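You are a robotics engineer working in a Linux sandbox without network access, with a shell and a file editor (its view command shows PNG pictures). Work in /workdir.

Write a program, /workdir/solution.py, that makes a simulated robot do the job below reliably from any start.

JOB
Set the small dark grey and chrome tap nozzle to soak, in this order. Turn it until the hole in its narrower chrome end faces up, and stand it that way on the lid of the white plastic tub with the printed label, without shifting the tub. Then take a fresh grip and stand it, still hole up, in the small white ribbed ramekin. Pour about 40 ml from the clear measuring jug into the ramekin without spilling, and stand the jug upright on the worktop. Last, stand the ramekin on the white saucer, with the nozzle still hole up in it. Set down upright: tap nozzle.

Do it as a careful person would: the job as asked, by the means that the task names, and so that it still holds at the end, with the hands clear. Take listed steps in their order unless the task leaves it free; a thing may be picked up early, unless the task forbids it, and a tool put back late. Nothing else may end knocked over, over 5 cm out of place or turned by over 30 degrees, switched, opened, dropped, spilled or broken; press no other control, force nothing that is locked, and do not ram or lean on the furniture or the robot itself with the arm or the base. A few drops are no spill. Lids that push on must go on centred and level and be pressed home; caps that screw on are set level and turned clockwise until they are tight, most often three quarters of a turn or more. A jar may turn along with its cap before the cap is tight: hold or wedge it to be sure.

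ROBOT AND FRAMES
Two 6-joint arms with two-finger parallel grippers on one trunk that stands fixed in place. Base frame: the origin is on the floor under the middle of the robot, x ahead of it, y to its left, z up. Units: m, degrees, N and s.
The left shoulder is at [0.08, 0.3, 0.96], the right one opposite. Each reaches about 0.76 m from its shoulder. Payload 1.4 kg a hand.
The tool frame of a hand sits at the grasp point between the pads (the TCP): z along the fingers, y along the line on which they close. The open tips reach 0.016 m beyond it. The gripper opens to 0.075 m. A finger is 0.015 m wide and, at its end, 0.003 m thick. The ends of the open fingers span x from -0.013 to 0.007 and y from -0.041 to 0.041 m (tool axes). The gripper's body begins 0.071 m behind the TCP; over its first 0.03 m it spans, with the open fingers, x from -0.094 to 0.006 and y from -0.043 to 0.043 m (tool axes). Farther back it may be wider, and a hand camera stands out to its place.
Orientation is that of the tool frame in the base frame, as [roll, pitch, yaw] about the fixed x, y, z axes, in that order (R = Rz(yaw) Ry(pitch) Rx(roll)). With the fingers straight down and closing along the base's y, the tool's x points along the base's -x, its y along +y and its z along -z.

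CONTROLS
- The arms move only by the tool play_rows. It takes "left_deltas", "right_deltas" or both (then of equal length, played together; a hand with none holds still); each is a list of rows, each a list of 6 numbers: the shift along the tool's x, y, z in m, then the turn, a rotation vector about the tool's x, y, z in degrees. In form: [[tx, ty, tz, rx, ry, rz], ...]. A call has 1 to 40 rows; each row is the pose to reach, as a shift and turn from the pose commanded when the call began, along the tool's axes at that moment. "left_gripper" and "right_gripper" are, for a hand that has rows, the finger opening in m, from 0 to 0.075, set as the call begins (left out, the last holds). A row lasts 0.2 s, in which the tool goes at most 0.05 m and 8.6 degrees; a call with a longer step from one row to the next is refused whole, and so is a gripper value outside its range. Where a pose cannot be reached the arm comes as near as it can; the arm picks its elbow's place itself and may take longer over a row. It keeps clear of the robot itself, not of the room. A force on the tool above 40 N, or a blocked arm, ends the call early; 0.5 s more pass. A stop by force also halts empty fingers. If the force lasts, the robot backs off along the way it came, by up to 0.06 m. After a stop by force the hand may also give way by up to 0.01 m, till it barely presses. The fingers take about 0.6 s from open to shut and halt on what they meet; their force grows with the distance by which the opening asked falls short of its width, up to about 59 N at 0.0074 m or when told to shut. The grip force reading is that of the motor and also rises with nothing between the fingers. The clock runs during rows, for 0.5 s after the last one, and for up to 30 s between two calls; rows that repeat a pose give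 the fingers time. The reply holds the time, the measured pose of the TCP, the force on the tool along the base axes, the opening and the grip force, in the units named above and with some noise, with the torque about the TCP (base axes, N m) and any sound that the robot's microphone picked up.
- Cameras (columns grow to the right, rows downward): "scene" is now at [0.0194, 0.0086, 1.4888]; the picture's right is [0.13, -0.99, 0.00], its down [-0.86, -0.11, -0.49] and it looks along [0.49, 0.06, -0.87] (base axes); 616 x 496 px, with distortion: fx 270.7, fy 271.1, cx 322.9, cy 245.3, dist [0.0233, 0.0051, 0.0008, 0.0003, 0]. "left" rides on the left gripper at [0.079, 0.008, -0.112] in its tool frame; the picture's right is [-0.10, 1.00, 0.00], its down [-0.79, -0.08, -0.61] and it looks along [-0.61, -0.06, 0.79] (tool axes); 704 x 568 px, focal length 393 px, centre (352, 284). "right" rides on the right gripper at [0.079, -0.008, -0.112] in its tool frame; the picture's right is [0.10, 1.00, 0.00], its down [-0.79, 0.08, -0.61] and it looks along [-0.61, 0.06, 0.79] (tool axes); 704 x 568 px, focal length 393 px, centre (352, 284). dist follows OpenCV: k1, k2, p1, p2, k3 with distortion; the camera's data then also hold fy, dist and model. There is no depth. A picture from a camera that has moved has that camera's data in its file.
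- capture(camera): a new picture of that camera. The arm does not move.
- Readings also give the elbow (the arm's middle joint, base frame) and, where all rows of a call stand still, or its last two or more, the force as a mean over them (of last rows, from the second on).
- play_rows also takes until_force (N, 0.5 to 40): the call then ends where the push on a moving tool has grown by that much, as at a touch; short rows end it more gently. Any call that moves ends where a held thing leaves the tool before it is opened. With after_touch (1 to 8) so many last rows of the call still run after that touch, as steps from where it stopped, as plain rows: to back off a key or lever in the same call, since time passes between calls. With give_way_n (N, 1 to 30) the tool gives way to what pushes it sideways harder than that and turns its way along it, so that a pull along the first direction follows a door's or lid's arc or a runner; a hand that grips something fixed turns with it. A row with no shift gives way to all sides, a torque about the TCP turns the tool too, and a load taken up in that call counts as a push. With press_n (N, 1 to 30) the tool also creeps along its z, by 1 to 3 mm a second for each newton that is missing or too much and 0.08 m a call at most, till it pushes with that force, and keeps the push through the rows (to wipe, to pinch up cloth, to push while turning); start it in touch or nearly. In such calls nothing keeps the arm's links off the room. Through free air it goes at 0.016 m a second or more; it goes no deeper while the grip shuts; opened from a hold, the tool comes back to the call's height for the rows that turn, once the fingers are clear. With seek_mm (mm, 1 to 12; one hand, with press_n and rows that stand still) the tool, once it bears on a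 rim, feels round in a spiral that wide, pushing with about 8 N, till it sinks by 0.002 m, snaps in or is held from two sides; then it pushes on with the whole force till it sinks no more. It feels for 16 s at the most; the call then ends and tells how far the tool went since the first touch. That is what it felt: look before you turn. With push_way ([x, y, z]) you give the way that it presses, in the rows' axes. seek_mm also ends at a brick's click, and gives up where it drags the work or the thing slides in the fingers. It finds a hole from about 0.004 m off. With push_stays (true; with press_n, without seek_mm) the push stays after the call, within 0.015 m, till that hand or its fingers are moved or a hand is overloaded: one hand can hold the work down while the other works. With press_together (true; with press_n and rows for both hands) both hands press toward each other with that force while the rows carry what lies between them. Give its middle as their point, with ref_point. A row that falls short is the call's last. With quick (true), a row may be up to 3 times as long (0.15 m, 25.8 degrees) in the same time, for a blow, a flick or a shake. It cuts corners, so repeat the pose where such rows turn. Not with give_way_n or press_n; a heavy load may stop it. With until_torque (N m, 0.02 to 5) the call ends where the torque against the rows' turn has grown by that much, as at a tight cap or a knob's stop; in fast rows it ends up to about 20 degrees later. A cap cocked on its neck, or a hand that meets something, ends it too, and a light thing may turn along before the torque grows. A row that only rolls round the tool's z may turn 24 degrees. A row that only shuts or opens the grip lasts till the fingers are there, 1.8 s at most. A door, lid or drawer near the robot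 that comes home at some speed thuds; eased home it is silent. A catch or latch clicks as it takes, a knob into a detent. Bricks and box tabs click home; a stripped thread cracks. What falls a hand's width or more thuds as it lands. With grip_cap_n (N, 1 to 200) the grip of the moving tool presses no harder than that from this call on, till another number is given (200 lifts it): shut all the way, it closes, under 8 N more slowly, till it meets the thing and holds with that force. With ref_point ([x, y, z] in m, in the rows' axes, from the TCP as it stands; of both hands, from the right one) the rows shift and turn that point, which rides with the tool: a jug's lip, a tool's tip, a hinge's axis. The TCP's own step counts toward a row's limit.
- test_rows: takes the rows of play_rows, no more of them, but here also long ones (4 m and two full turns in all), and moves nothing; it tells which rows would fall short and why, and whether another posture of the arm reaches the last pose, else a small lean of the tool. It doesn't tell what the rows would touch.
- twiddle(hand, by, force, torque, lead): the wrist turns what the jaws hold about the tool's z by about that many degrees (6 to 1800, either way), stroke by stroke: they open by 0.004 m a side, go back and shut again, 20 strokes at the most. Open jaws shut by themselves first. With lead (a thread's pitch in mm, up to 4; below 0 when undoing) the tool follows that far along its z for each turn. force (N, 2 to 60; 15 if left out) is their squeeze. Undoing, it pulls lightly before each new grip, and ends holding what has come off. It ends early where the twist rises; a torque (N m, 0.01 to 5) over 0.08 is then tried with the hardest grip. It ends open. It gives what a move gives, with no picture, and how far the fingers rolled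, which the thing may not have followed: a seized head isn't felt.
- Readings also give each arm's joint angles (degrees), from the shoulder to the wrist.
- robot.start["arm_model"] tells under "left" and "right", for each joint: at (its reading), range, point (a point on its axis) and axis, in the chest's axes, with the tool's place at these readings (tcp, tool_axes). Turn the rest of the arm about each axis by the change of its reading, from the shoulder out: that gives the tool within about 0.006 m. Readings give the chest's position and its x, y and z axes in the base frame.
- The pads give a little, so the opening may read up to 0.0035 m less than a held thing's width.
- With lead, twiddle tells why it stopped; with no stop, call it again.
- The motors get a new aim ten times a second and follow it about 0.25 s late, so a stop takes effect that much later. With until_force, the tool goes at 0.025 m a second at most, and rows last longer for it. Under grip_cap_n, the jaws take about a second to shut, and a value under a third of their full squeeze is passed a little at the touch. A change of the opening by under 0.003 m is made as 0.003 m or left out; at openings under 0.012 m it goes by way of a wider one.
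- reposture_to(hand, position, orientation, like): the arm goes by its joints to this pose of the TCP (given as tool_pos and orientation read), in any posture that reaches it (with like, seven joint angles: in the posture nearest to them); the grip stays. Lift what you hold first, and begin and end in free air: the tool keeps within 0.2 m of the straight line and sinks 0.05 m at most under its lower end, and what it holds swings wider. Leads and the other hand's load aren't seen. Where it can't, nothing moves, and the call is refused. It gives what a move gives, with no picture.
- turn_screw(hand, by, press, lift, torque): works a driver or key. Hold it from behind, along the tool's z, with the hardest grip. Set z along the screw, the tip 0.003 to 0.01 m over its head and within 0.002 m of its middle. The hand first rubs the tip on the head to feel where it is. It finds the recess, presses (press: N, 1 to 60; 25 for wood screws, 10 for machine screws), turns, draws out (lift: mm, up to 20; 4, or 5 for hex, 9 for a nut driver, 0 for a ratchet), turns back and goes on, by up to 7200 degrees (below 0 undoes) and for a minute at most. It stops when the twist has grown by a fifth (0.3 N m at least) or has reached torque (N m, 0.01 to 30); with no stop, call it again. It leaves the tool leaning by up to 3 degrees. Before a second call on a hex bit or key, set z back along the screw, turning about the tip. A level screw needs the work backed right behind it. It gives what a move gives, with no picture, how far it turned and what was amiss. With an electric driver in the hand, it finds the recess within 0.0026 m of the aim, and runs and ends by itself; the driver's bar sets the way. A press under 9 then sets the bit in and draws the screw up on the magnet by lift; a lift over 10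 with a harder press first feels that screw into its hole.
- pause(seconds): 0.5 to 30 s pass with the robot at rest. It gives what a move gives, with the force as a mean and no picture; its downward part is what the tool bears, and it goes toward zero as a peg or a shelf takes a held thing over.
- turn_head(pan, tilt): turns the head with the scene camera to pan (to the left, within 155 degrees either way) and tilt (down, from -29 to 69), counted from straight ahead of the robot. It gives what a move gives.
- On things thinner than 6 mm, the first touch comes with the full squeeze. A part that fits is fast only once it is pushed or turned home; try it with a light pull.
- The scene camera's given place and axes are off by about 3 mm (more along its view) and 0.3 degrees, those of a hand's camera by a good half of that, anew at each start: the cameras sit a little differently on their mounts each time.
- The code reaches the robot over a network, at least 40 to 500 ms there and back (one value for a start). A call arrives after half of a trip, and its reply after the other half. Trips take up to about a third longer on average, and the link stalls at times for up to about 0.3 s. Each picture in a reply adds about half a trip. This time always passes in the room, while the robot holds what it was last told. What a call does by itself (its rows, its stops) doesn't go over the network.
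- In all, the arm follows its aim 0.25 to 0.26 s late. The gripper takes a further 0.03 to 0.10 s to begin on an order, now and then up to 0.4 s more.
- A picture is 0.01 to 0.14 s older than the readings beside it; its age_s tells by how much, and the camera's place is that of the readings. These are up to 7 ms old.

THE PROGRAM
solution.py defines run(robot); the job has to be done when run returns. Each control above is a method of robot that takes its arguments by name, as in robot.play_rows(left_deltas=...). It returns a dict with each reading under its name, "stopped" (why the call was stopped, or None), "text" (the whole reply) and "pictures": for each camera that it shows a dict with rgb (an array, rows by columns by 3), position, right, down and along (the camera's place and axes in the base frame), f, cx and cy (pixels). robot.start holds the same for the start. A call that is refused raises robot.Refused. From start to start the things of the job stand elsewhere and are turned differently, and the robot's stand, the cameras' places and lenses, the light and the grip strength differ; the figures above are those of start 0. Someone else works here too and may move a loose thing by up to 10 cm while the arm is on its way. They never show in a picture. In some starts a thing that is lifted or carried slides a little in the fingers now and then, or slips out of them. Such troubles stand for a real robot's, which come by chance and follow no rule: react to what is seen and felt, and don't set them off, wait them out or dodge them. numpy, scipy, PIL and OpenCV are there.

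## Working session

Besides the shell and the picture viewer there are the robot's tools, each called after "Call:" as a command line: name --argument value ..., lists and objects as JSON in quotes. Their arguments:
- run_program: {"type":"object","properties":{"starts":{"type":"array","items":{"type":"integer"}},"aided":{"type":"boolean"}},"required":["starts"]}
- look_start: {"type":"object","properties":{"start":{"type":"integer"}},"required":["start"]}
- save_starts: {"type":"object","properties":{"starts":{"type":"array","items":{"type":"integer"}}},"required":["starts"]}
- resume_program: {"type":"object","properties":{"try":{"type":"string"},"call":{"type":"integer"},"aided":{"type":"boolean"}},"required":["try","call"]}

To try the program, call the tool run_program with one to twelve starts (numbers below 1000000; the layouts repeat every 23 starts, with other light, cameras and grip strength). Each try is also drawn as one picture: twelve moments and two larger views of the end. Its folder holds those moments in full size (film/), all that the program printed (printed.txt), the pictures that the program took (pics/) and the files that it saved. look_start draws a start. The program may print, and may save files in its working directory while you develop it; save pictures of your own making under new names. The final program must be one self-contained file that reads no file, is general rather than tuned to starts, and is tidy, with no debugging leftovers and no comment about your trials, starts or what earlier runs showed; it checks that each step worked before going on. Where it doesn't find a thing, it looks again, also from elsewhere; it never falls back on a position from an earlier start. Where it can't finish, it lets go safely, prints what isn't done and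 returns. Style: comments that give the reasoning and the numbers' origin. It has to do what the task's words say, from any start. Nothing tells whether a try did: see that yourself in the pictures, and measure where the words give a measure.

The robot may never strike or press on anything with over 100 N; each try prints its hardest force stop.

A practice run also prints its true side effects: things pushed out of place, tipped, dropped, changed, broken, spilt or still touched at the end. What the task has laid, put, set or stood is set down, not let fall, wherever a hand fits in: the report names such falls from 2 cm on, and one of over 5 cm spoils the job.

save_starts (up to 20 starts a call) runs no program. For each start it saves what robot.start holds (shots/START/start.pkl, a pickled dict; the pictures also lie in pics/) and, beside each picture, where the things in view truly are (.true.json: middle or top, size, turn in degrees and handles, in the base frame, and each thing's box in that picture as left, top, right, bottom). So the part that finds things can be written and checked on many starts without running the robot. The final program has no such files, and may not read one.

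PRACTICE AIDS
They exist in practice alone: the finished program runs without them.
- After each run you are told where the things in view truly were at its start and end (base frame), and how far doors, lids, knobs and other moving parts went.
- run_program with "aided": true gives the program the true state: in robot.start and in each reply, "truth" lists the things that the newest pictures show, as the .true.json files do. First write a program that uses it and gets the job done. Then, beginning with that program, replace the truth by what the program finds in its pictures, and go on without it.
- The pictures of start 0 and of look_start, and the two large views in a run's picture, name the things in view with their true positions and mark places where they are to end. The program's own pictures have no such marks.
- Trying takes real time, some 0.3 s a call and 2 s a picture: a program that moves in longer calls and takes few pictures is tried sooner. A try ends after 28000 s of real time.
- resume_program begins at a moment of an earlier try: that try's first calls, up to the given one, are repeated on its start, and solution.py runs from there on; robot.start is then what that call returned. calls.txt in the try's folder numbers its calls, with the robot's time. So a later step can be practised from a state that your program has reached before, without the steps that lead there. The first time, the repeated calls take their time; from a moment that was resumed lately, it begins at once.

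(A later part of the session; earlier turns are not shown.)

```bash
cd /workdir && ls && wc -l src/*.py harness.py e7.py && cat src/p1_geom.py src/p2_view.py src/p3_shapes.py
```

```text
base.py
cal.pkl
cam.py
dev.py
e1.py
e2.py
e3.py
e4.py
e5.py
e6.py
e7.py
fit.py
harness.py
jugviews.pkl
kin.py
lib.py
mont.py
nozviews.pkl
pics
runs
shots
solution.py
src
start0
t1.py
t10.py
t11.py
t12.py
t13.py
t14.py
t15.py
t16.py
t17.py
t18.py
t19.py
t2.py
t20.py
t21.py
t22.py
t23.py
t24.py
t25.py
t26.py
t27.py
t28.py
t29.py
t3.py
t30.py
t31.py
t32.py
t33.py
t34.py
t35.py
t36.py
t4.py
t5.py
t6.py
t7.py
t8.py
t9.py
tab.py
tl.py
tp.py
tv.py
v
  154 src/p1_geom.py
  161 src/p2_view.py
  117 src/p3_shapes.py
  241 src/p4_world.py
  132 src/p4b_find.py
  320 src/p5_motion.py
  224 src/p6_nozzle.py
  132 src/p7_jug.py
   61 src/p8_pour.py
   51 src/p9_ramekin.py
   37 harness.py
   37 e7.py
 1667 total
import cv2
import numpy as np
from scipy.spatial.transform import Rotation

# ---------------------------------------------------------------- geometry
# Lengths are in m and angles in radians, in the base frame unless said otherwise.
# A pose is a 4 x 4 matrix, and most helpers take whole stacks of them.

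DEG = np.pi / 180
X, Y, Z = np.eye(3)


def unit(v):
    return v / np.maximum(np.linalg.norm(v, axis=-1, keepdims=True), 1e-12)


def level(azimuth):
    """The level unit vector with that azimuth."""
    return np.stack([np.cos(azimuth), np.sin(azimuth), np.zeros_like(azimuth)], -1)


def azimuth_of(v):
    return np.arctan2(v[..., 1], v[..., 0])


def wrap(angle):
    return (angle + np.pi) % (2 * np.pi) - np.pi


def angle_between(a, b):
    return np.arccos(np.clip((unit(a) * unit(b)).sum(-1), -1, 1))


def shift(v):
    v = np.asarray(v, float)
    pose = np.zeros(v.shape[:-1] + (4, 4)) + np.eye(4)
    pose[..., :3, 3] = v
    return pose


def turn(rotvec, about=None):
    """The turn by a rotation vector, about the origin or about a given point."""
    rotvec = np.asarray(rotvec, float)
    pose = shift(0 * rotvec)
    matrices = Rotation.from_rotvec(rotvec.reshape(-1, 3)).as_matrix()
    pose[..., :3, :3] = matrices.reshape(rotvec.shape + (3,))
    return pose if about is None else shift(about) @ pose @ shift(-np.asarray(about))


def spin(axis, angle, about=None):
    return turn(np.asarray(angle, float)[..., None] * axis, about)


def rotvec_of(pose):
    rotvec = Rotation.from_matrix(pose[..., :3, :3].reshape(-1, 3, 3)).as_rotvec()
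    return rotvec.reshape(pose.shape[:-2] + (3,))


def origin(pose):
    return pose[..., :3, 3]


def inverse(pose):
    back = shift(0 * origin(pose))
    back[..., :3, :3] = np.swapaxes(pose[..., :3, :3], -1, -2)
    return back @ shift(-origin(pose))


def carry(pose, points):
    """Points (n x 3) given in the frame of the pose, as seen from outside it."""
    return np.asarray(points) @ np.swapaxes(pose[..., :3, :3], -1, -2) + pose[..., None, :3, 3]


def nudge(pose, six):
    """The pose shifted by six[:3] and turned about its own origin by six[3:]."""
    return shift(six[..., :3]) @ turn(six[..., 3:], origin(pose)) @ pose


def difference(pose, other):
    """The six numbers that nudge `other` onto `pose`."""
    return np.concatenate([origin(pose) - origin(other), rotvec_of(pose @ inverse(other))], -1)


def blend(start, end, count):
    """Poses along the straight way from start to end, both included; the way is the last stack axis."""
    six = difference(end, start)[..., None, :] * np.linspace(0, 1, count)[:, None]
    return nudge(start[..., None, :, :], six)


def grid(*axes):
    """All combinations of the given values, one flat array for each."""
    return [a.ravel() for a in np.meshgrid(*axes, indexing="ij")]


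def pointing(azimuth, pitch, roll=0.0):
    """The tool's orientation: pitch 0 is straight down; at roll 0 the camera is on the low side."""
    return spin(Z, azimuth) @ spin(Y, np.pi - np.asarray(pitch)) @ spin(Z, roll)


# ---------------------------------------------------------------- kinematics
# Sizes as robot.start["arm_model"] gives them with the arm stretched out ahead.
# The left arm is the mirror image of the right one, so a sign tells them apart.

SIDE = {"left": 1.0, "right": -1.0}
JOINTS = [0, 1, 3, 4, 5, 6]  # the third of the seven readings is a dummy
LOWEST = np.array([-148, -88, 2, -88, 2, -118]) * DEG
HIGHEST = np.array([173, 118, 175, 88, 178, 118]) * DEG
SHOULDER_OFFSET, UPPER_ARM, WRIST_LINK = 0.02, 0.264, 0.074
FOREARM = np.array([0.245, 0.0, 0.06])
WRIST_TO_TCP = np.array([0.044, 0.0, 0.1663])  # tool axes


def arm_base(hand):
    return np.array([0.06, 0.3 * SIDE[hand], 0.96])


def forward(hand, q):
    """The tool's pose, and the places of the elbow and the two wrist joints."""
    sign = -SIDE[hand]
    q = np.moveaxis(q, -1, 0)
    elbow = (shift(arm_base(hand)) @ spin(Z, sign * q[0]) @ shift(SHOULDER_OFFSET * X)
             @ spin(Y, q[1]) @ shift(UPPER_ARM * Z))
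    forearm_end = elbow @ spin(Y, q[2] - np.pi / 2) @ shift(FOREARM)
    wrist = forearm_end @ spin(Y, q[3]) @ shift(WRIST_LINK * X)
    tool = (wrist @ spin(Z, sign * (np.pi / 2 - q[4])) @ spin(X, sign * q[5])
            @ spin(Y, np.pi / 2) @ shift(WRIST_TO_TCP))
    return tool, np.stack([origin(elbow), origin(forearm_end), origin(wrist)], -2)


def backward(hand, tool):
    """Joint angles with the elbow up, and how much farther the arm could stretch (below 0: too far)."""
    sign = -SIDE[hand]
    wrist = origin(tool @ shift(-WRIST_TO_TCP)) - arm_base(hand)
    heading = azimuth_of(wrist)
    local = spin(Z, -heading) @ tool
    fingers = local[..., :3, 2]
    pitch = np.arctan2(-fingers[..., 2], fingers[..., 0])
    pitch = np.where(pitch < -np.pi / 2, pitch + 2 * np.pi, pitch)
    yaw = np.arcsin(np.clip(fingers[..., 1], -1, 1))
    rest = spin(Z, -yaw) @ spin(Y, -pitch) @ local
    roll = np.arctan2(rest[..., 2, 1], rest[..., 1, 1])
    ahead = np.hypot(wrist[..., 0], wrist[..., 1]) - SHOULDER_OFFSET - WRIST_LINK * np.cos(pitch)
    above = wrist[..., 2] + WRIST_LINK * np.sin(pitch)
    span, forearm = np.hypot(ahead, above), np.linalg.norm(FOREARM)
    cosine = (span ** 2 - UPPER_ARM ** 2 - forearm ** 2) / (2 * UPPER_ARM * forearm)
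    bend = np.arccos(np.clip(cosine, -1, 1))
    shoulder = (np.arctan2(ahead, above)
                - np.arctan2(forearm * np.sin(bend), UPPER_ARM + forearm * np.cos(bend)))
    elbow = bend + np.arctan2(FOREARM[2], FOREARM[0])
    q = [sign * heading, shoulder, elbow, pitch - shoulder - elbow + np.pi / 2,
         np.pi / 2 - sign * yaw, sign * roll]
    return np.stack(q, -1), UPPER_ARM + forearm - span


# ---------------------------------------------------------------- pictures
# Everything is measured in one way: a model's outline is drawn into the picture, the nearest
# edges are sought across it, and the model's numbers are moved until the two agree.

def sample(image, uv):
    """The image's values at pixel places, interpolated."""
    flat = np.clip(uv, -9, 9999).astype(np.float32).reshape(-1, 2)
    rows = -(-len(flat) // 1024)  # remap takes at most 32767 places a row
    table = np.resize(flat, (max(rows, 1), 1024, 2))
    values = cv2.remap(image, table, None, cv2.INTER_LINEAR, borderMode=cv2.BORDER_CONSTANT)
    return values.reshape((-1,) + image.shape[2:])[:len(flat)].reshape(uv.shape[:-1] + image.shape[2:])


def blur(image, sigma):
    return cv2.GaussianBlur(image, (0, 0), sigma)


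def circle(radius, height, count=120):
    return radius * level(np.arange(count) * 2 * np.pi / count) + height * Z


def solid(rings):
    """Points on a body of revolution that is given as (radius, height) pairs."""
    return np.vstack([circle(*ring) for ring in rings])


def across(tangents):
    return unit(np.stack([tangents[:, 1], -tangents[:, 0]], -1))


class View:
    """One picture. `given` is the camera's pose as told, `pose` the best estimate of it."""

    def __init__(self, camera, picture):
        self.camera = camera
        self.rgb = picture["rgb"].astype(np.float32)
        self.grey = blur(self.rgb.mean(2), 0.7)
        self.given = shift(picture["position"])
        axes = np.array([picture["right"], picture["down"], picture["along"]]).T
        self.given[:3, :3] = Rotation.from_matrix(axes).as_matrix()
        self.pose = self.given
        self.focal = np.array([picture["f"], picture.get("fy", picture["f"])])
        self.middle = np.array([picture["cx"], picture["cy"]]) - 0.5  # pixel centres are whole numbers
        self.distortion = picture.get("dist", np.zeros(5))
        self.free = np.zeros(self.grey.shape, np.uint8)  # 1 where nothing of the robot is in the way
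        self.free[4:-4, 4:-4] = 1

    def project(self, points, pose=None):
        local = carry(inverse(self.pose if pose is None else pose), points)
        x, y = np.moveaxis(np.clip(local[..., :2] / np.maximum(local[..., 2:], 1e-3), -3, 3), -1, 0)
        k1, k2, p1, p2, k3 = self.distortion
        r2 = x * x + y * y
        radial = 1 + r2 * (k1 + r2 * (k2 + r2 * k3))
        bent = [x * radial + 2 * p1 * x * y + p2 * (r2 + 2 * x * x),
                y * radial + 2 * p2 * x * y + p1 * (r2 + 2 * y * y)]
        return np.stack(bent, -1) * self.focal + self.middle

    def in_front(self, points):
        return bool((carry(inverse(self.pose), points)[:, 2] > 0.015).all())

    def cover(self, points, margin=0, pose=None):
        """A mask of the picture's part that a convex body covers, widened by a margin in pixels."""
        mask = np.zeros_like(self.free)
        pose = self.pose if pose is None else pose
        points = points[carry(inverse(pose), points)[:, 2] > 0.005]
        if len(points) > 2:
            hull = cv2.convexHull(np.round(self.project(points, pose)).astype(np.int32))
            cv2.fillConvexPoly(mask, hull, 1)
            if margin:
                cv2.polylines(mask, [hull], True, int(margin > 0), 2 * abs(margin))
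        return mask

    def outline(self, points, pose, camera=None):
        """Evenly spaced points on a convex body's silhouette, in its own frame, with outward normals."""
        uv = self.project(carry(pose, points), camera)
        corners = cv2.convexHull(uv.astype(np.float32), returnPoints=False)[:, 0]
        corners = np.append(corners, corners[0])
        sides = np.diff(uv[corners], axis=0)
        walked = np.append(0, np.cumsum(np.linalg.norm(sides, axis=1) + 1e-9))
        stops = np.linspace(0, walked[-1], int(np.clip(walked[-1] / 4, 32, 200)), endpoint=False)
        side = np.searchsorted(walked, stops, "right") - 1
        part = ((stops - walked[side]) / np.diff(walked)[side])[:, None]
        return points[corners[side]] * (1 - part) + points[corners[side + 1]] * part, across(sides[side])

    def edges(self, uv, normals, reach, kind):
        """Offset and strength of the best edge across each point, the nearer ones preferred.

        kind: "light" or "dark" for a body lighter or darker than its ground, "either", or "line"
        for a thin light line. Strength is in grey levels.
        """
        steps = np.arange(-reach - 3, reach + 3.1, 0.5)
        along = np.stack([-normals[:, 1], normals[:, 0]], -1)[:, None]
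        places = uv[:, None] + normals[:, None] * steps[:, None]
        cut = sum(sample(self.grey, places + side * along) for side in (-1.2, 0, 1.2)) / 3
        if kind == "line":
            response = cut[:, 6:-6] - (cut[:, :-12] + cut[:, 12:]) / 2 - np.abs(cut[:, :-12] - cut[:, 12:]) / 4
        else:
            fall = cut[:, 4:-8] - cut[:, 8:-4]
            response = {"light": fall, "dark": -fall, "either": np.abs(fall)}[kind]
        steps = steps[6:-6]
        response = response * (sample(self.free, places[:, 6:-6]) > 0)
        best = np.clip((response * np.exp(-0.5 * (steps / reach) ** 2)).argmax(1), 1, len(steps) - 2)
        before, peak, after = (response[np.arange(len(uv)), best + k] for k in (-1, 0, 1))
        fine = np.clip((before - after) / np.minimum(2 * (before - 2 * peak + after), -1e-6), -1, 1)
        return steps[best] + 0.5 * fine, peak


class Trace:
    """Outline points of one thing in one view; pixels(x) tells where they fall for the numbers x."""

    def __init__(self, name, view, pixels, normals, kind, contrast=10.0, within=1.3):
        self.name, self.view, self.pixels, self.normals = name, view, pixels, normals
        self.kind, self.contrast, self.within = kind, contrast, within


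def fit(traces, start, covariance, reaches, mean=None):
    """Fit numbers x, with a Gaussian prior, so that the outlines traces(x) lie on edges.

    The search narrows through `reaches` (pixels). Returns x, its covariance, and for each traced
    thing how many points were in view and how many of them ended on an edge.
    """
    x = np.array(start, float)
    mean = x.copy() if mean is None else mean
    prior = np.linalg.inv(covariance)
    information, support = prior, {}
    for reach in reaches:
        parts = [t for t in traces(x) if len(t.normals)]
        if not parts:
            return x, np.linalg.inv(information), {}
        found = [t.view.edges(t.pixels(x), t.normals, reach, t.kind) for t in parts]
        strong = np.concatenate([strength > t.contrast for t, (_, strength) in zip(parts, found)])

        def depths(numbers):
            return np.concatenate([(t.pixels(numbers) * t.normals).sum(1) for t in parts])

        here = depths(x)
        goal = here + np.concatenate([offset for offset, _ in found])
        slope = np.array([(depths(x + 1e-5 * e) - here) / 1e-5 for e in np.eye(len(x))]).T
        step = np.zeros(len(x))
        scale = max(reach / 4, 0.7)
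        for _ in range(5):
            # Cauchy weights shed wrong edges. Neighbouring points err alike, so each counts as
            # no better than 1.5 px, though it is found to a fifth of a pixel.
            miss = here + slope @ step - goal
            weight = strong / (1 + (miss / scale) ** 2) / max(scale, 1.5) ** 2
            information = slope.T @ (slope * weight[:, None]) + prior
            step -= np.linalg.solve(information, slope.T @ (weight * miss) + prior @ (x + step - mean))
        within = np.concatenate([np.full(len(t.normals), t.within) for t in parts])
        hits = strong & (np.abs(depths(x + step) - goal) < within)
        x = x + step
        names = np.concatenate([[t.name] * len(t.normals) for t in parts])
        support = {t.name: (int((names == t.name).sum()), int(hits[names == t.name].sum())) for t in parts}
    return x, np.linalg.inv(information), support


def share(support, name, least=20):
    """The share of a thing's outline that lay on edges; 0 if too little of it was in view."""
    points, hits = support.get(name, (0, 0))
    return hits / max(points, least)


# ---------------------------------------------------------------- shapes
# Sizes were measured by fitting outlines to close pictures of the things and of the hand.

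WORKTOP = 0.85

# The white things, as (radius, height) rings of their silhouettes; the last ring is the top edge.
RINGS = {
    "bowl": [(0.0349, 0.0), (0.0603, 0.0318), (0.0949, 0.083), (0.0945, 0.0845)],
    "tub": [(0.0411, 0.0007), (0.0473, 0.0797), (0.0479, 0.0924), (0.0468, 0.0941)],
    "ramekin": [(0.0429, 0.0009), (0.0452, 0.0438), (0.0449, 0.0453)],
    "saucer": [(0.0752, 0.0183), (0.0747, 0.0195)],
}
BODIES = {name: solid(rings) for name, rings in RINGS.items()}

# The jug's frame has x toward the handle. Its rim is a circle that bulges out into the spout.
JUG_HEIGHT, JUG_RADIUS, JUG_FOOT, SPOUT, SPOUT_WIDTH = 0.144, 0.0584, 0.049, 0.0118, 17.3 * DEG
AROUND = np.arange(-180, 180, 3) * DEG
JUG_RIM = (level(AROUND + np.pi) * (JUG_RADIUS + SPOUT * np.exp(-(AROUND / SPOUT_WIDTH) ** 2))[:, None]
           + JUG_HEIGHT * Z)
LIP = np.array([-JUG_RADIUS - SPOUT, 0.0, JUG_HEIGHT])
HANDLE = np.array([(0.07, 0, 0.134), (0.085, 0, 0.132)] + [(0.094, 0, z) for z in np.arange(0.04, 0.125, 0.016)])

# The nozzle's frame has z from the middle of the grey spray face to the hole. Its convex parts are
# the grey band, the chrome cone and neck, and the thread.
NOZZLE_PARTS = [solid(rings) for rings in (
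    [(0.0183, 0.0), (0.0198, 0.0015), (0.0198, 0.016), (0.0192, 0.0165)],
    [(0.0185, 0.0165), (0.0185, 0.021), (0.0128, 0.036)],
    [(0.0128, 0.036), (0.0128, 0.043)],
    [(0.0145, 0.0425), (0.016, 0.0435), (0.016, 0.056), (0.015, 0.057)])]
NOZZLE_LENGTH = 0.057
LYING = shift(0.0187 * Z) @ spin(Y, 95.5 * DEG) @ shift(-0.029 * Z)  # resting on its band and its thread
RAMEKIN_INSIDE = 0.038
SEATS = {"bowl": 0.007, "tub": 0.095, "ramekin": 0.008, "saucer": 0.006}  # how high each bears a thing

BODIES["nozzle"] = np.vstack(NOZZLE_PARTS)
BODIES["jug"] = np.vstack([JUG_RIM, circle(JUG_FOOT, 0.0)])

# A finger's corners in the tool frame, y counted outward from its pad: the outer edge from the
# tip to the shoulder, the inner edge from the tip to the root, and the tip's other corner.
FINGER = np.array([(0.0061, 0.0025, 0.0159), (0.0082, 0.0061, -0.0138), (0.0079, 0.0201, -0.0468),
                   (-0.005, 0.0, 0.0163), (-0.0263, 0.0003, -0.0098), (-0.0535, 0.0025, -0.0395),
                   (0.0052, 0.0, 0.016)])
FINGER_ROOT = np.array([(0.008, 0.0, -0.071), (0.008, 0.024, -0.071),
                        (-0.07, 0.0, -0.071), (-0.07, 0.024, -0.071)])
PALM = np.stack(grid([-0.094, 0.004], [-0.046, 0.046], [-0.1, -0.064]), -1)
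OPEN = 0.075


def finger(gap, side, corners=FINGER):
    return (corners + gap / 2 * Y) * [1, side, 1]


def hand_parts(gap):
    """The convex parts of a hand that its camera sees."""
    return [PALM] + [finger(gap, side, np.vstack([FINGER, FINGER_ROOT])) for side in (-1, 1)]


# ---- for keeping clear: things are what lies under a profile, the robot and its load are balls

def distance_table(profile):
    """Signed distance from a round thing, by millimetres of height (rows) and of radius (columns)."""
    inside = np.zeros((400, 400), np.uint8)
    corners = [(0, 0)] + profile + [(profile[-1][0], 0)]
    cv2.fillPoly(inside, [np.round(np.array(corners) * 1000).astype(np.int32)], 1)
    outward, inward = (cv2.distanceTransform(m, cv2.DIST_L2, cv2.DIST_MASK_PRECISE) for m in (1 - inside, inside))
    return (outward - inward) / 1000


DISTANCES = {name: distance_table(profile) for name, profile in {
    "bowl": [(0, 0.007), (0.029, 0.007), (0.056, 0.033), (0.091, 0.085), (0.095, 0.085)],
    "tub": [(0, 0.095), (0.048, 0.095)],
    "ramekin": [(0, 0.008), (0.036, 0.008), (0.04, 0.046), (0.045, 0.046)],
    "saucer": [(0, 0.006), (0.04, 0.007), (0.075, 0.02)],
    "jug": [(0, 0.04), (0.05, 0.04), (0.057, 0.145), (0.06, 0.145)],
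    "handle": [(0, 0.14), (0.013, 0.14)],
    "nozzle": [(0, NOZZLE_LENGTH), (0.017, NOZZLE_LENGTH), (0.017, 0.025), (0.02, 0.02)],
}.items()}


def balls(centres, radius):
    centres = np.reshape(centres, (-1, 3))
    return np.column_stack([centres, np.full(len(centres), radius)])


def hand_balls(gap):
    """A hand as balls (x, y, z, radius) in the tool frame: fingers, palm, motor, camera and its stalk."""
    z = np.linspace(0.016, -0.064, 11)
    thickness = np.interp(-z, [-0.016, 0.047, 0.064], [0.003, 0.02, 0.022])
    back = np.linspace(-0.006, -0.094, 11)  # the hollow back of a finger counts as filled
    front = np.full(len(z), 0.007)
    sections = [(front, 0 * z), (front, thickness), (back, 0 * z), (back, thickness), ((back + front) / 2, thickness)]
    skin = np.vstack([np.column_stack([x, y, z]) for x, y in sections])
    return np.vstack([balls([finger(gap, side, skin) for side in (-1, 1)], 0.0),
                      balls(np.stack(grid([-0.078, -0.044, -0.01], [-0.028, 0, 0.028], [-0.087]), -1), 0.018),
                      balls([(-0.044, 0, -0.125)], 0.034), balls([(-0.083, 0, -0.113)], 0.018),
                      balls([(0.086, -0.008, -0.118), (0.086, 0.008, -0.118)], 0.018),
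                      balls([(x, 0, -0.121) for x in (0.0, 0.02, 0.04, 0.06)], 0.008)])


def arm_balls(joints):
    """The forearm and the wrist as balls, from the places of their joints."""
    elbow, forearm_end, wrist = np.moveaxis(joints, -2, 0)
    centres = [elbow + part * (forearm_end - elbow) for part in (0, 0.25, 0.5, 0.75, 1)] + [wrist]
    return np.stack(centres, -2), np.full(6, 0.042)


LOADS = {
    "nozzle": np.vstack([balls(circle(0.017, 0.003, 8), 0.003), balls([(0, 0, 0.042)], 0.016)]),
    "ramekin": balls([circle(0.04, z, 16) for z in (0.005, 0.04)], 0.005),
    "jug": np.vstack([balls([circle(np.interp(z, [0, JUG_HEIGHT], [JUG_FOOT, JUG_RADIUS]) - 0.003, z, 16)
                             for z in np.linspace(0.003, JUG_HEIGHT - 0.003, 6)], 0.003),
                      balls(LIP, 0.001), balls(HANDLE, 0.01)]),
}
# Weight (N) and height of the middle of weight, as reckoned from how far each makes an arm sag.
WEIGHTS = {"nozzle": (0.5, 0.025), "ramekin": (2.0, 0.02), "jug": (3.0, 0.045)}
```

```bash
cd /workdir && cat src/p4_world.py src/p4b_find.py
```

```text
# ---------------------------------------------------------------- where everything is
# The readings of an arm are off by degrees, but in an orderly way: each joint has an offset, the
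# arm's foot and its camera sit a little askew. One Kalman filter holds these errors together with
# the places of the things, so that every picture of a white thing also tells where the hand is.

JOINT_SPREAD = np.array([1.0, 1.0, 1.0, 3.0, 1.5, 2.5]) * DEG
JOINT_PLAY = 0.12 * DEG  # how much an offset changes from one posture to the next
SEEN, FOUND = 0.6, 0.75  # the share of an outline that must lie on edges, at a known place and at a new one


def six(length, angle):
    return np.repeat([length, angle], 3)


def loop_normals(uv):
    return across(np.roll(uv, -1, 0) - np.roll(uv, 1, 0))


def outline_of(name, view, pose, camera=None):
    """What to seek of a thing: points in its own frame, their normals, the kind of edge and its least contrast."""
    if name == "jug":  # clear plastic shows little but its rim, as a thin light line
        return JUG_RIM, loop_normals(view.project(carry(pose, JUG_RIM), camera)), "line", 5.0
    if name in RINGS:
        return *view.outline(BODIES[name], pose, camera), "light", 10.0
    # The nozzle's cone mirrors its ground, so only the band and the thread have sure edges.
    whole = sum(view.cover(carry(pose, part[::3]), 0, camera) for part in NOZZLE_PARTS)
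    points, normals = map(np.vstack, zip(*(view.outline(NOZZLE_PARTS[k], pose, camera) for k in (0, -1))))
    outer = sample(whole, view.project(carry(pose, points), camera) + 2 * normals) == 0
    return points[outer], normals[outer], "either", 8.0


class World:
    def __init__(self, mounts):
        self.mounts = mounts  # each hand camera's nominal pose in its tool frame
        spreads = {"scene": six(0.005, 0.4 * DEG)}
        for hand in SIDE:
            spreads[hand, "joints"] = JOINT_SPREAD
            spreads[hand, "foot"] = six(0.008, 0.5 * DEG)
            spreads[hand, "camera"] = six(0.002, 0.2 * DEG)
        for name in BODIES:
            spreads[name] = np.array([0.1, 0.1, 1.0])  # x, y and the turn about the upright
        ends = np.cumsum([len(s) for s in spreads.values()])
        self.slot = {key: np.arange(end - len(s), end) for (key, s), end in zip(spreads.items(), ends)}
        self.x = np.zeros(ends[-1])
        self.covariance = np.diag(np.concatenate(list(spreads.values())) ** 2)
        self.floor = {}  # the height on which each thing stands; held and unfound things have none
        self.host = None  # the white thing that bears the nozzle, if any
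        self.lying = True  # whether the nozzle lies on its side

    # ---- what the state means

    def foot(self, hand, x):
        return nudge(shift(arm_base(hand)), x[self.slot[hand, "foot"]]) @ shift(-arm_base(hand))

    def arm(self, hand, q, x=None):
        """The true pose of the tool, and the true places of the joints, at the readings q."""
        x = self.x if x is None else x
        tool, joints = forward(hand, q + x[self.slot[hand, "joints"]])
        return self.foot(hand, x) @ tool, carry(self.foot(hand, x), joints)

    def readings_for(self, hand, tool):
        q, slack = backward(hand, inverse(self.foot(hand, self.x)) @ tool)
        return q - self.x[self.slot[hand, "joints"]], slack

    def mount(self, hand, x=None):
        return nudge(self.mounts[hand], (self.x if x is None else x)[self.slot[hand, "camera"]])

    def camera(self, view, x):
        if view.camera == "scene":
            return nudge(view.given, x[self.slot["scene"]])
        return self.arm(view.camera, view.q, x)[0] @ self.mount(view.camera, x)

    def standing(self, name, place):
        pose = shift([place[0], place[1], self.floor.get(name, WORKTOP)]) @ spin(Z, place[2])
        return pose @ LYING if name == "nozzle" and self.lying else pose

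    def pose(self, name):
        return self.standing(name, self.x[self.slot[name]])

    def where(self, name):
        return origin(self.pose(name))

    def put(self, name, place, floor=WORKTOP):
        """Start a thing's place anew, as good to about 2 cm."""
        slot = self.slot[name]
        if name == self.host:  # the nozzle rides along
            self.x[self.slot["nozzle"][:2]] += place[:2] - self.x[slot[:2]]
        self.x[slot[:len(place)]] = place
        self.covariance[slot] = self.covariance[:, slot] = 0
        self.covariance[slot, slot] = np.array([0.02, 0.02, 0.3]) ** 2
        self.floor[name] = floor

    def loosen(self, key, spread):
        self.covariance[self.slot[key], self.slot[key]] += spread ** 2

    # ---- keeping clear

    def room(self, centres, radii, ignore=()):
        """The least distance of balls (the last stack axis) from the worktop and the things on it."""
        obstacles = [(name, self.where(name)) for name in self.floor if name not in ignore]
        if "jug" in dict(obstacles):
            obstacles += [("handle", p) for p in carry(self.pose("jug"), [-0.058 * X, 0.07 * X, 0.088 * X])]
        distance = centres[..., 2] - WORKTOP + ("worktop" in ignore)
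        for name, foot in obstacles:
            offset = centres - foot
            row, column = (np.clip(np.round(v * 1000), 0, 399).astype(int)
                           for v in (offset[..., 2], np.hypot(offset[..., 0], offset[..., 1])))
            distance = np.minimum(distance, DISTANCES[name][row, column])
        return (distance - radii).min(-1)

    def ease(self, hand, tool):
        """How far poses stay within the arm's limits, in radians; a centimetre of reach counts as 10 degrees."""
        q, slack = self.readings_for(hand, tool)
        return np.minimum(np.minimum(q - LOWEST, HIGHEST - q).min(-1), slack * 1000 * DEG)

    # ---- learning from pictures

    def expect(self, measure):
        """What the numbers measure(x) should be, how they depend on the state, and how sure that is."""
        mean = measure(self.x)
        slope = np.array([(measure(self.x + 1e-5 * e) - mean) / 1e-5 for e in np.eye(len(self.x))]).T
        return mean, slope, slope @ self.covariance @ slope.T + 1e-8 * np.eye(len(mean))

    def absorb(self, expected, fitted, certainty):
        mean, slope, spread = expected
        gain = self.covariance @ slope.T @ np.linalg.inv(spread)
        self.x = self.x + gain @ (fitted - mean)
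        self.covariance = self.covariance - gain @ (spread - certainty) @ gain.T

    def see_fingers(self, view, gap):
        """Learn how a camera sits on its hand, from the open fingers before a plain ground."""
        hand = view.camera
        edges = []
        for side in (-1, 1):
            corners = finger(gap, side)
            for a, b, outward, count in ((0, 1, 1, 8), (1, 2, 1, 8), (3, 4, -1, 8), (4, 5, -1, 6), (6, 0, 1, 2)):
                edges.append((corners[a] + np.linspace(0.2, 0.8, count)[:, None] * (corners[b] - corners[a]),
                              outward * side))
        points = np.vstack([line for line, _ in edges])
        normals = np.vstack([across(np.gradient(view.project(line, self.mounts[hand]), axis=0)) * sign
                             for line, sign in edges])
        trace = Trace("fingers", view, lambda z: view.project(points, nudge(self.mounts[hand], z)), normals, "dark")
        expected = self.expect(lambda x: x[self.slot[hand, "camera"]])
        z, certainty, support = fit(lambda z: [trace], expected[0], expected[2], (20, 14, 9, 5, 3, 3))
        if share(support, "fingers") > SEEN:
            self.absorb(expected, z, certainty)
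        return share(support, "fingers")

    def traces(self, view, names, z):
        """The outlines of things for z = (the camera's nudge, then the place of each thing)."""
        camera = nudge(view.pose, z[:6])
        poses = {name: self.pose(name) for name in self.floor}
        poses.update({name: self.standing(name, z[6 + 3 * k:9 + 3 * k]) for k, name in enumerate(names)})
        covers = {name: view.cover(carry(pose, BODIES[name][::4]), 4, camera) for name, pose in poses.items()}
        far = {name: np.linalg.norm(origin(pose) - origin(camera)) for name, pose in poses.items()}
        result = []
        for k, name in enumerate(names):
            points, normals, kind, contrast = outline_of(name, view, poses[name], camera)
            placed = carry(poses[name], points)
            uv = view.project(placed, camera)
            clear = sample(view.free, uv) > 0
            for other, cover in covers.items():
                if name == "nozzle" and other == self.host:  # what is below the host's rim shows only through it
                    top = carry(poses[other], circle(*RINGS[other][-1]))
                    clear &= (placed[:, 2] > top[0, 2]) | (sample(view.cover(top, -3, camera), uv) > 0)
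                elif other != name and (far[other] < far[name] or name in RINGS and other != "jug"):
                    clear &= sample(cover, uv) == 0  # hidden, or white before a light ground

            def pixels(z, k=k, name=name, points=points[clear]):
                return view.project(carry(self.standing(name, z[6 + 3 * k:9 + 3 * k]), points), nudge(view.pose, z[:6]))

            within = max(1.3, 0.0008 * view.focal[0] / far[name])  # the shapes are good to 0.8 mm
            result.append(Trace(name, view, pixels, normals[clear], kind, contrast, within))
        return result

    def in_view(self, view, name):
        top = carry(self.pose(name), BODIES[name][-120::5] if name != "jug" else JUG_RIM[::5])
        steep = name == "nozzle" or unit(origin(view.pose) - top.mean(0))[2] > 0.3  # flatter views show a rim as a line
        return steep and view.in_front(top) and sample(view.free, view.project(top)).sum() >= 5

    def aim(self, view, names):
        """A first guess at a hand camera's nudge: the turn about the wrist that suits the edges best."""
        z = np.concatenate([np.zeros(6)] + [self.x[self.slot[name]] for name in names])
        smooth = blur(np.log(view.grey + 20), 3)
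        slopes = np.dstack([np.gradient(smooth, axis=1), np.gradient(smooth, axis=0)])
        slopes *= cv2.erode(view.free, np.ones((9, 9), np.uint8))[..., None]
        outlines = [view.outline(BODIES[name], self.pose(name)) for name in names]
        points = np.vstack([carry(self.pose(name), p[::3]) for name, (p, _) in zip(names, outlines)])
        normals = np.vstack([n[::3] for _, n in outlines])
        steps = np.arange(-8, 8.1, 1.0) * DEG
        turns = np.stack(grid(steps, steps, steps), -1)
        poses = turn(turns, origin(self.arm(view.camera, view.q)[0] @ shift(-WRIST_TO_TCP))) @ view.pose
        score = np.clip(-(sample(slopes, view.project(points, poses)) * normals).sum(-1), -0.06, 0.06).sum(-1)
        score *= np.exp(-0.5 * (turns ** 2).sum(1) / (12 * DEG) ** 2)
        return difference(poses[score.argmax()], view.pose)

    def match(self, view, names, nudged, slack, reaches):
        """Fit the camera and the named things, each allowed to lie off its place by a further `slack`."""
        def measure(x):
            return np.concatenate([difference(self.camera(view, x), view.pose)] + [x[self.slot[n]] for n in names])

        mean, _, spread = expected = self.expect(measure)
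        spread = spread + np.diag([0] * 6 + [slack ** 2] * 3 * len(names))
        start = np.append(nudged, mean[6:])
        z, certainty, support = fit(lambda z: self.traces(view, names, z), start, spread, reaches, mean)
        return expected, z, certainty, support

    def see(self, view, also=None):
        """Learn from the white things in a picture, and from one more.

        Returns, for each of them that enough is in view of, whether it is where it should be.
        """
        if view.camera != "scene":
            self.loosen((view.camera, "joints"), JOINT_PLAY)
        view.pose = self.camera(view, self.x)
        names = [name for name in self.floor if (name in RINGS or name == also) and self.in_view(view, name)]
        if not names:
            return {}
        spread = self.expect(lambda x: difference(self.camera(view, x), view.pose))[2]
        unsure = np.trace(spread[3:, 3:]) > (1.5 * DEG) ** 2
        nudged = self.aim(view, [name for name in names if name in RINGS] or names) if unsure else np.zeros(6)

        # First let each thing go where its edges are, so that one that was moved can't mislead.
        (mean, _, _), z, certainty, support = self.match(view, names, nudged, 0 if unsure else 0.01, (20, 12, 7, 4, 3))
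        seen = []
        for k, name in enumerate(names):
            place = slice(6 + 3 * k, 8 + 3 * k)
            moved = np.linalg.norm(z[place] - mean[place]) > 0.004 + 2 * np.sqrt(np.trace(certainty[place, place]))
            if share(support, name, 50 if moved else 20) > (FOUND if moved else SEEN):
                seen.append(name)
                if moved:
                    self.put(name, z[6 + 3 * k:9 + 3 * k], self.floor[name])
        if seen:
            expected, z, certainty, closer = self.match(view, seen, z[:6], 0.0, (12, 6, 3, 3))
            seen = [name for name in seen if share(closer, name) > SEEN]
        if seen:
            self.absorb(expected, z, certainty)
            view.pose = self.camera(view, self.x)
        return {name: name in seen for name in support if name in seen or support[name][0] >= 30}


# ---------------------------------------------------------------- finding things
# An outline is swept over many places for a rough score; the best few are then fitted properly.

def places_about(middle, half, step):
    """A level grid of places; `half` is its half width, or a pair of them."""
    x, y = grid(*(np.arange(-h, h + step / 2, step) for h in np.broadcast_to(half, 2)))
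    return middle + np.column_stack([x, y, 0 * x])


def pixel_size(view, point):
    return np.linalg.norm(point - origin(view.pose)) / view.focal[0]


def slopes(view, sigma):
    """Steps in brightness as a field of gradients, scaled so that a doubling gives about 0.3."""
    smooth = blur(np.log(view.grey + 20), sigma) * sigma
    return np.dstack([np.gradient(smooth, axis=1), np.gradient(smooth, axis=0)]) * view.free[..., None]


def ridges(view, sigma):
    """Thin light lines as a field that gives their strength when dotted with squares(normal)."""
    down, right = np.gradient(blur(np.log(view.grey + 20), sigma))
    field = -sigma ** 2 * np.dstack([np.gradient(right, axis=1), np.gradient(right, axis=0), np.gradient(down, axis=0)])
    return field * (view.free / (1 + (sigma * np.hypot(down, right) / 0.06) ** 2))[..., None]  # a step is no line


def squares(normals):
    x, y = np.moveaxis(normals, -1, 0)
    return np.stack([x * x, 2 * x * y, y * y], -1)


def sweep(view, field, points, weights, places, cap, shape=np.positive):
    """The mean response of an outline at each place; the cap keeps a few strong edges from winning."""
    responses = ((sample(field, view.project(points + chunk[:, None])) * weights).sum(-1)
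                 for chunk in np.array_split(places, len(places) // 10000 + 1))
    return np.concatenate([np.clip(shape(response) / cap, -1, 1).mean(-1) for response in responses])


def peaks(places, score, count, apart):
    score, found = score.copy(), []
    for _ in range(count):
        found.append(places[score.argmax()])
        score[np.linalg.norm(places - found[-1], axis=1) < apart] = -np.inf
    return found


def find_white(world, view, name, middle, half):
    """Seek a white thing on the worktop. Tells whether it was found."""
    step = 0.004
    places = places_about(middle, half, step)
    for other in set(world.floor) & set(RINGS) - {name}:  # it can't stand inside another
        apart = RINGS[name][0][0] + RINGS[other][0][0] - 0.01
        places = places[np.linalg.norm((places - world.where(other))[:, :2], axis=1) > apart]
    top = circle(*RINGS[name][-1], 32)
    field = slopes(view, max(1.2, 0.7 * step / pixel_size(view, middle)))
    score = sweep(view, field, top, loop_normals(view.project(top + middle)), places, 0.2)
    best = FOUND, None
    for place in peaks(places, score, 6, 0.02):
        if not view.in_front(top + place):
            continue
        start = np.append(np.zeros(6), place)
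        spread = np.diag(np.append(six(0.002, 0.1 * DEG), [0.01] * 3) ** 2)
        z, _, support = fit(lambda z: world.traces(view, [name], z), start, spread, (8, 5, 3, 3))
        if share(support, name, 26) > best[0]:
            best = share(support, name, 26), z[6:8]
    if best[1] is not None:
        world.put(name, best[1])
    return best[1] is not None


def find_nozzle(world, view, middle, half, lying):
    """Seek the nozzle about a point of what bears it. Returns its best place, with the share of it that fits."""
    step = 0.002
    places = places_about(middle, half, step)
    field = slopes(view, max(1.0, 0.6 * step / pixel_size(view, middle)))
    world.lying, world.floor["nozzle"] = lying, middle[2]
    turns = np.arange(-180, 180, 10) * DEG if lying else np.zeros(1)
    scores = []
    for angle in turns:
        pose = world.standing("nozzle", np.append(middle[:2], angle))
        points, normals, _, _ = outline_of("nozzle", view, pose)
        every = slice(None, None, len(points) // 40 + 1)
        scores.append(sweep(view, field, carry(pose, points[every]) - middle, normals[every], places, 0.1, np.abs))
    # A turn counts as the way that it moves the nozzle's ends.
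    trials = np.vstack([np.column_stack([places[:, :2], np.tile(0.02 * level(a)[:2], (len(places), 1))]) for a in turns])
    best = 0.0, None
    for trial in peaks(trials, np.concatenate(scores), 6, 0.008):
        start = np.concatenate([np.zeros(6), trial[:2], [azimuth_of(trial[2:])]])
        spread = np.diag(np.append(six(0.0005, 0.05 * DEG), [0.004, 0.004, 0.15]) ** 2)
        z, _, support = fit(lambda z: world.traces(view, ["nozzle"], z), start, spread, (6, 4, 3, 3))
        if share(support, "nozzle", 36) > best[0]:
            best = share(support, "nozzle", 36), z[6:]
    del world.floor["nozzle"]
    return best


DEBUG = True


def find_jug(world, view, middle, half):
    """Seek the jug by its rim. Returns its best place, the share of the rim that fits, and that of the spout."""
    step = 0.0025
    places = places_about(middle, half, step)
    field = ridges(view, max(0.9, 0.6 * step / pixel_size(view, middle + JUG_HEIGHT * Z)))
    for name in set(world.floor) & set(RINGS):  # white rims would outshine it
        field *= 1 - view.cover(carry(world.pose(name), BODIES[name][::4]), 3)[..., None]
        places = places[np.linalg.norm((places - world.where(name))[:, :2], axis=1) > JUG_FOOT + RINGS[name][0][0]]
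    ring = circle(JUG_RADIUS, JUG_HEIGHT, 48)
    score = sweep(view, field, ring, squares(loop_normals(view.project(ring + middle))), places, 0.02)

    def lines(poses, points):
        uv = view.project(carry(poses, points))
        normals = across(np.gradient(uv, axis=1).reshape(-1, 2)).reshape(uv.shape)
        return np.clip((sample(field, uv) * squares(normals)).sum(-1), -0.03, 0.03).mean(-1)

    turns = np.arange(-180, 180, 4) * DEG
    spout = JUG_RIM[np.abs(AROUND) < 1.3 * SPOUT_WIDTH]
    spread = np.diag(np.append(six(0.0005, 0.05 * DEG), [0.004, 0.004, 0.1]) ** 2)
    best = None, 0.0, 0.0
    for place in peaks(places, score, 4, 0.015):
        # The spout is where the line bulges out, and where it is missing from the circle.
        poses = shift(place) @ spin(Z, turns)
        votes = lines(poses, spout) - lines(poses, unit(spout * [1, 1, 0]) * JUG_RADIUS + JUG_HEIGHT * Z)
        for heading in peaks(level(turns), votes, 2, 0.5):
            start = np.concatenate([np.zeros(6), place[:2], [azimuth_of(heading)]])
            z, _, support = fit(lambda z: world.traces(view, ["jug"], z), start, spread, (5, 3, 3))
            if share(support, "jug", 80) > best[1]:
                pose = world.standing("jug", z[6:])
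                uv = view.project(carry(pose, spout))
                offset, strength = view.edges(uv, across(np.gradient(uv, axis=0)), 3, "line")
                best = z[6:], share(support, "jug", 80), np.mean((np.abs(offset) < 1.5) & (strength > 5))
    return best
```

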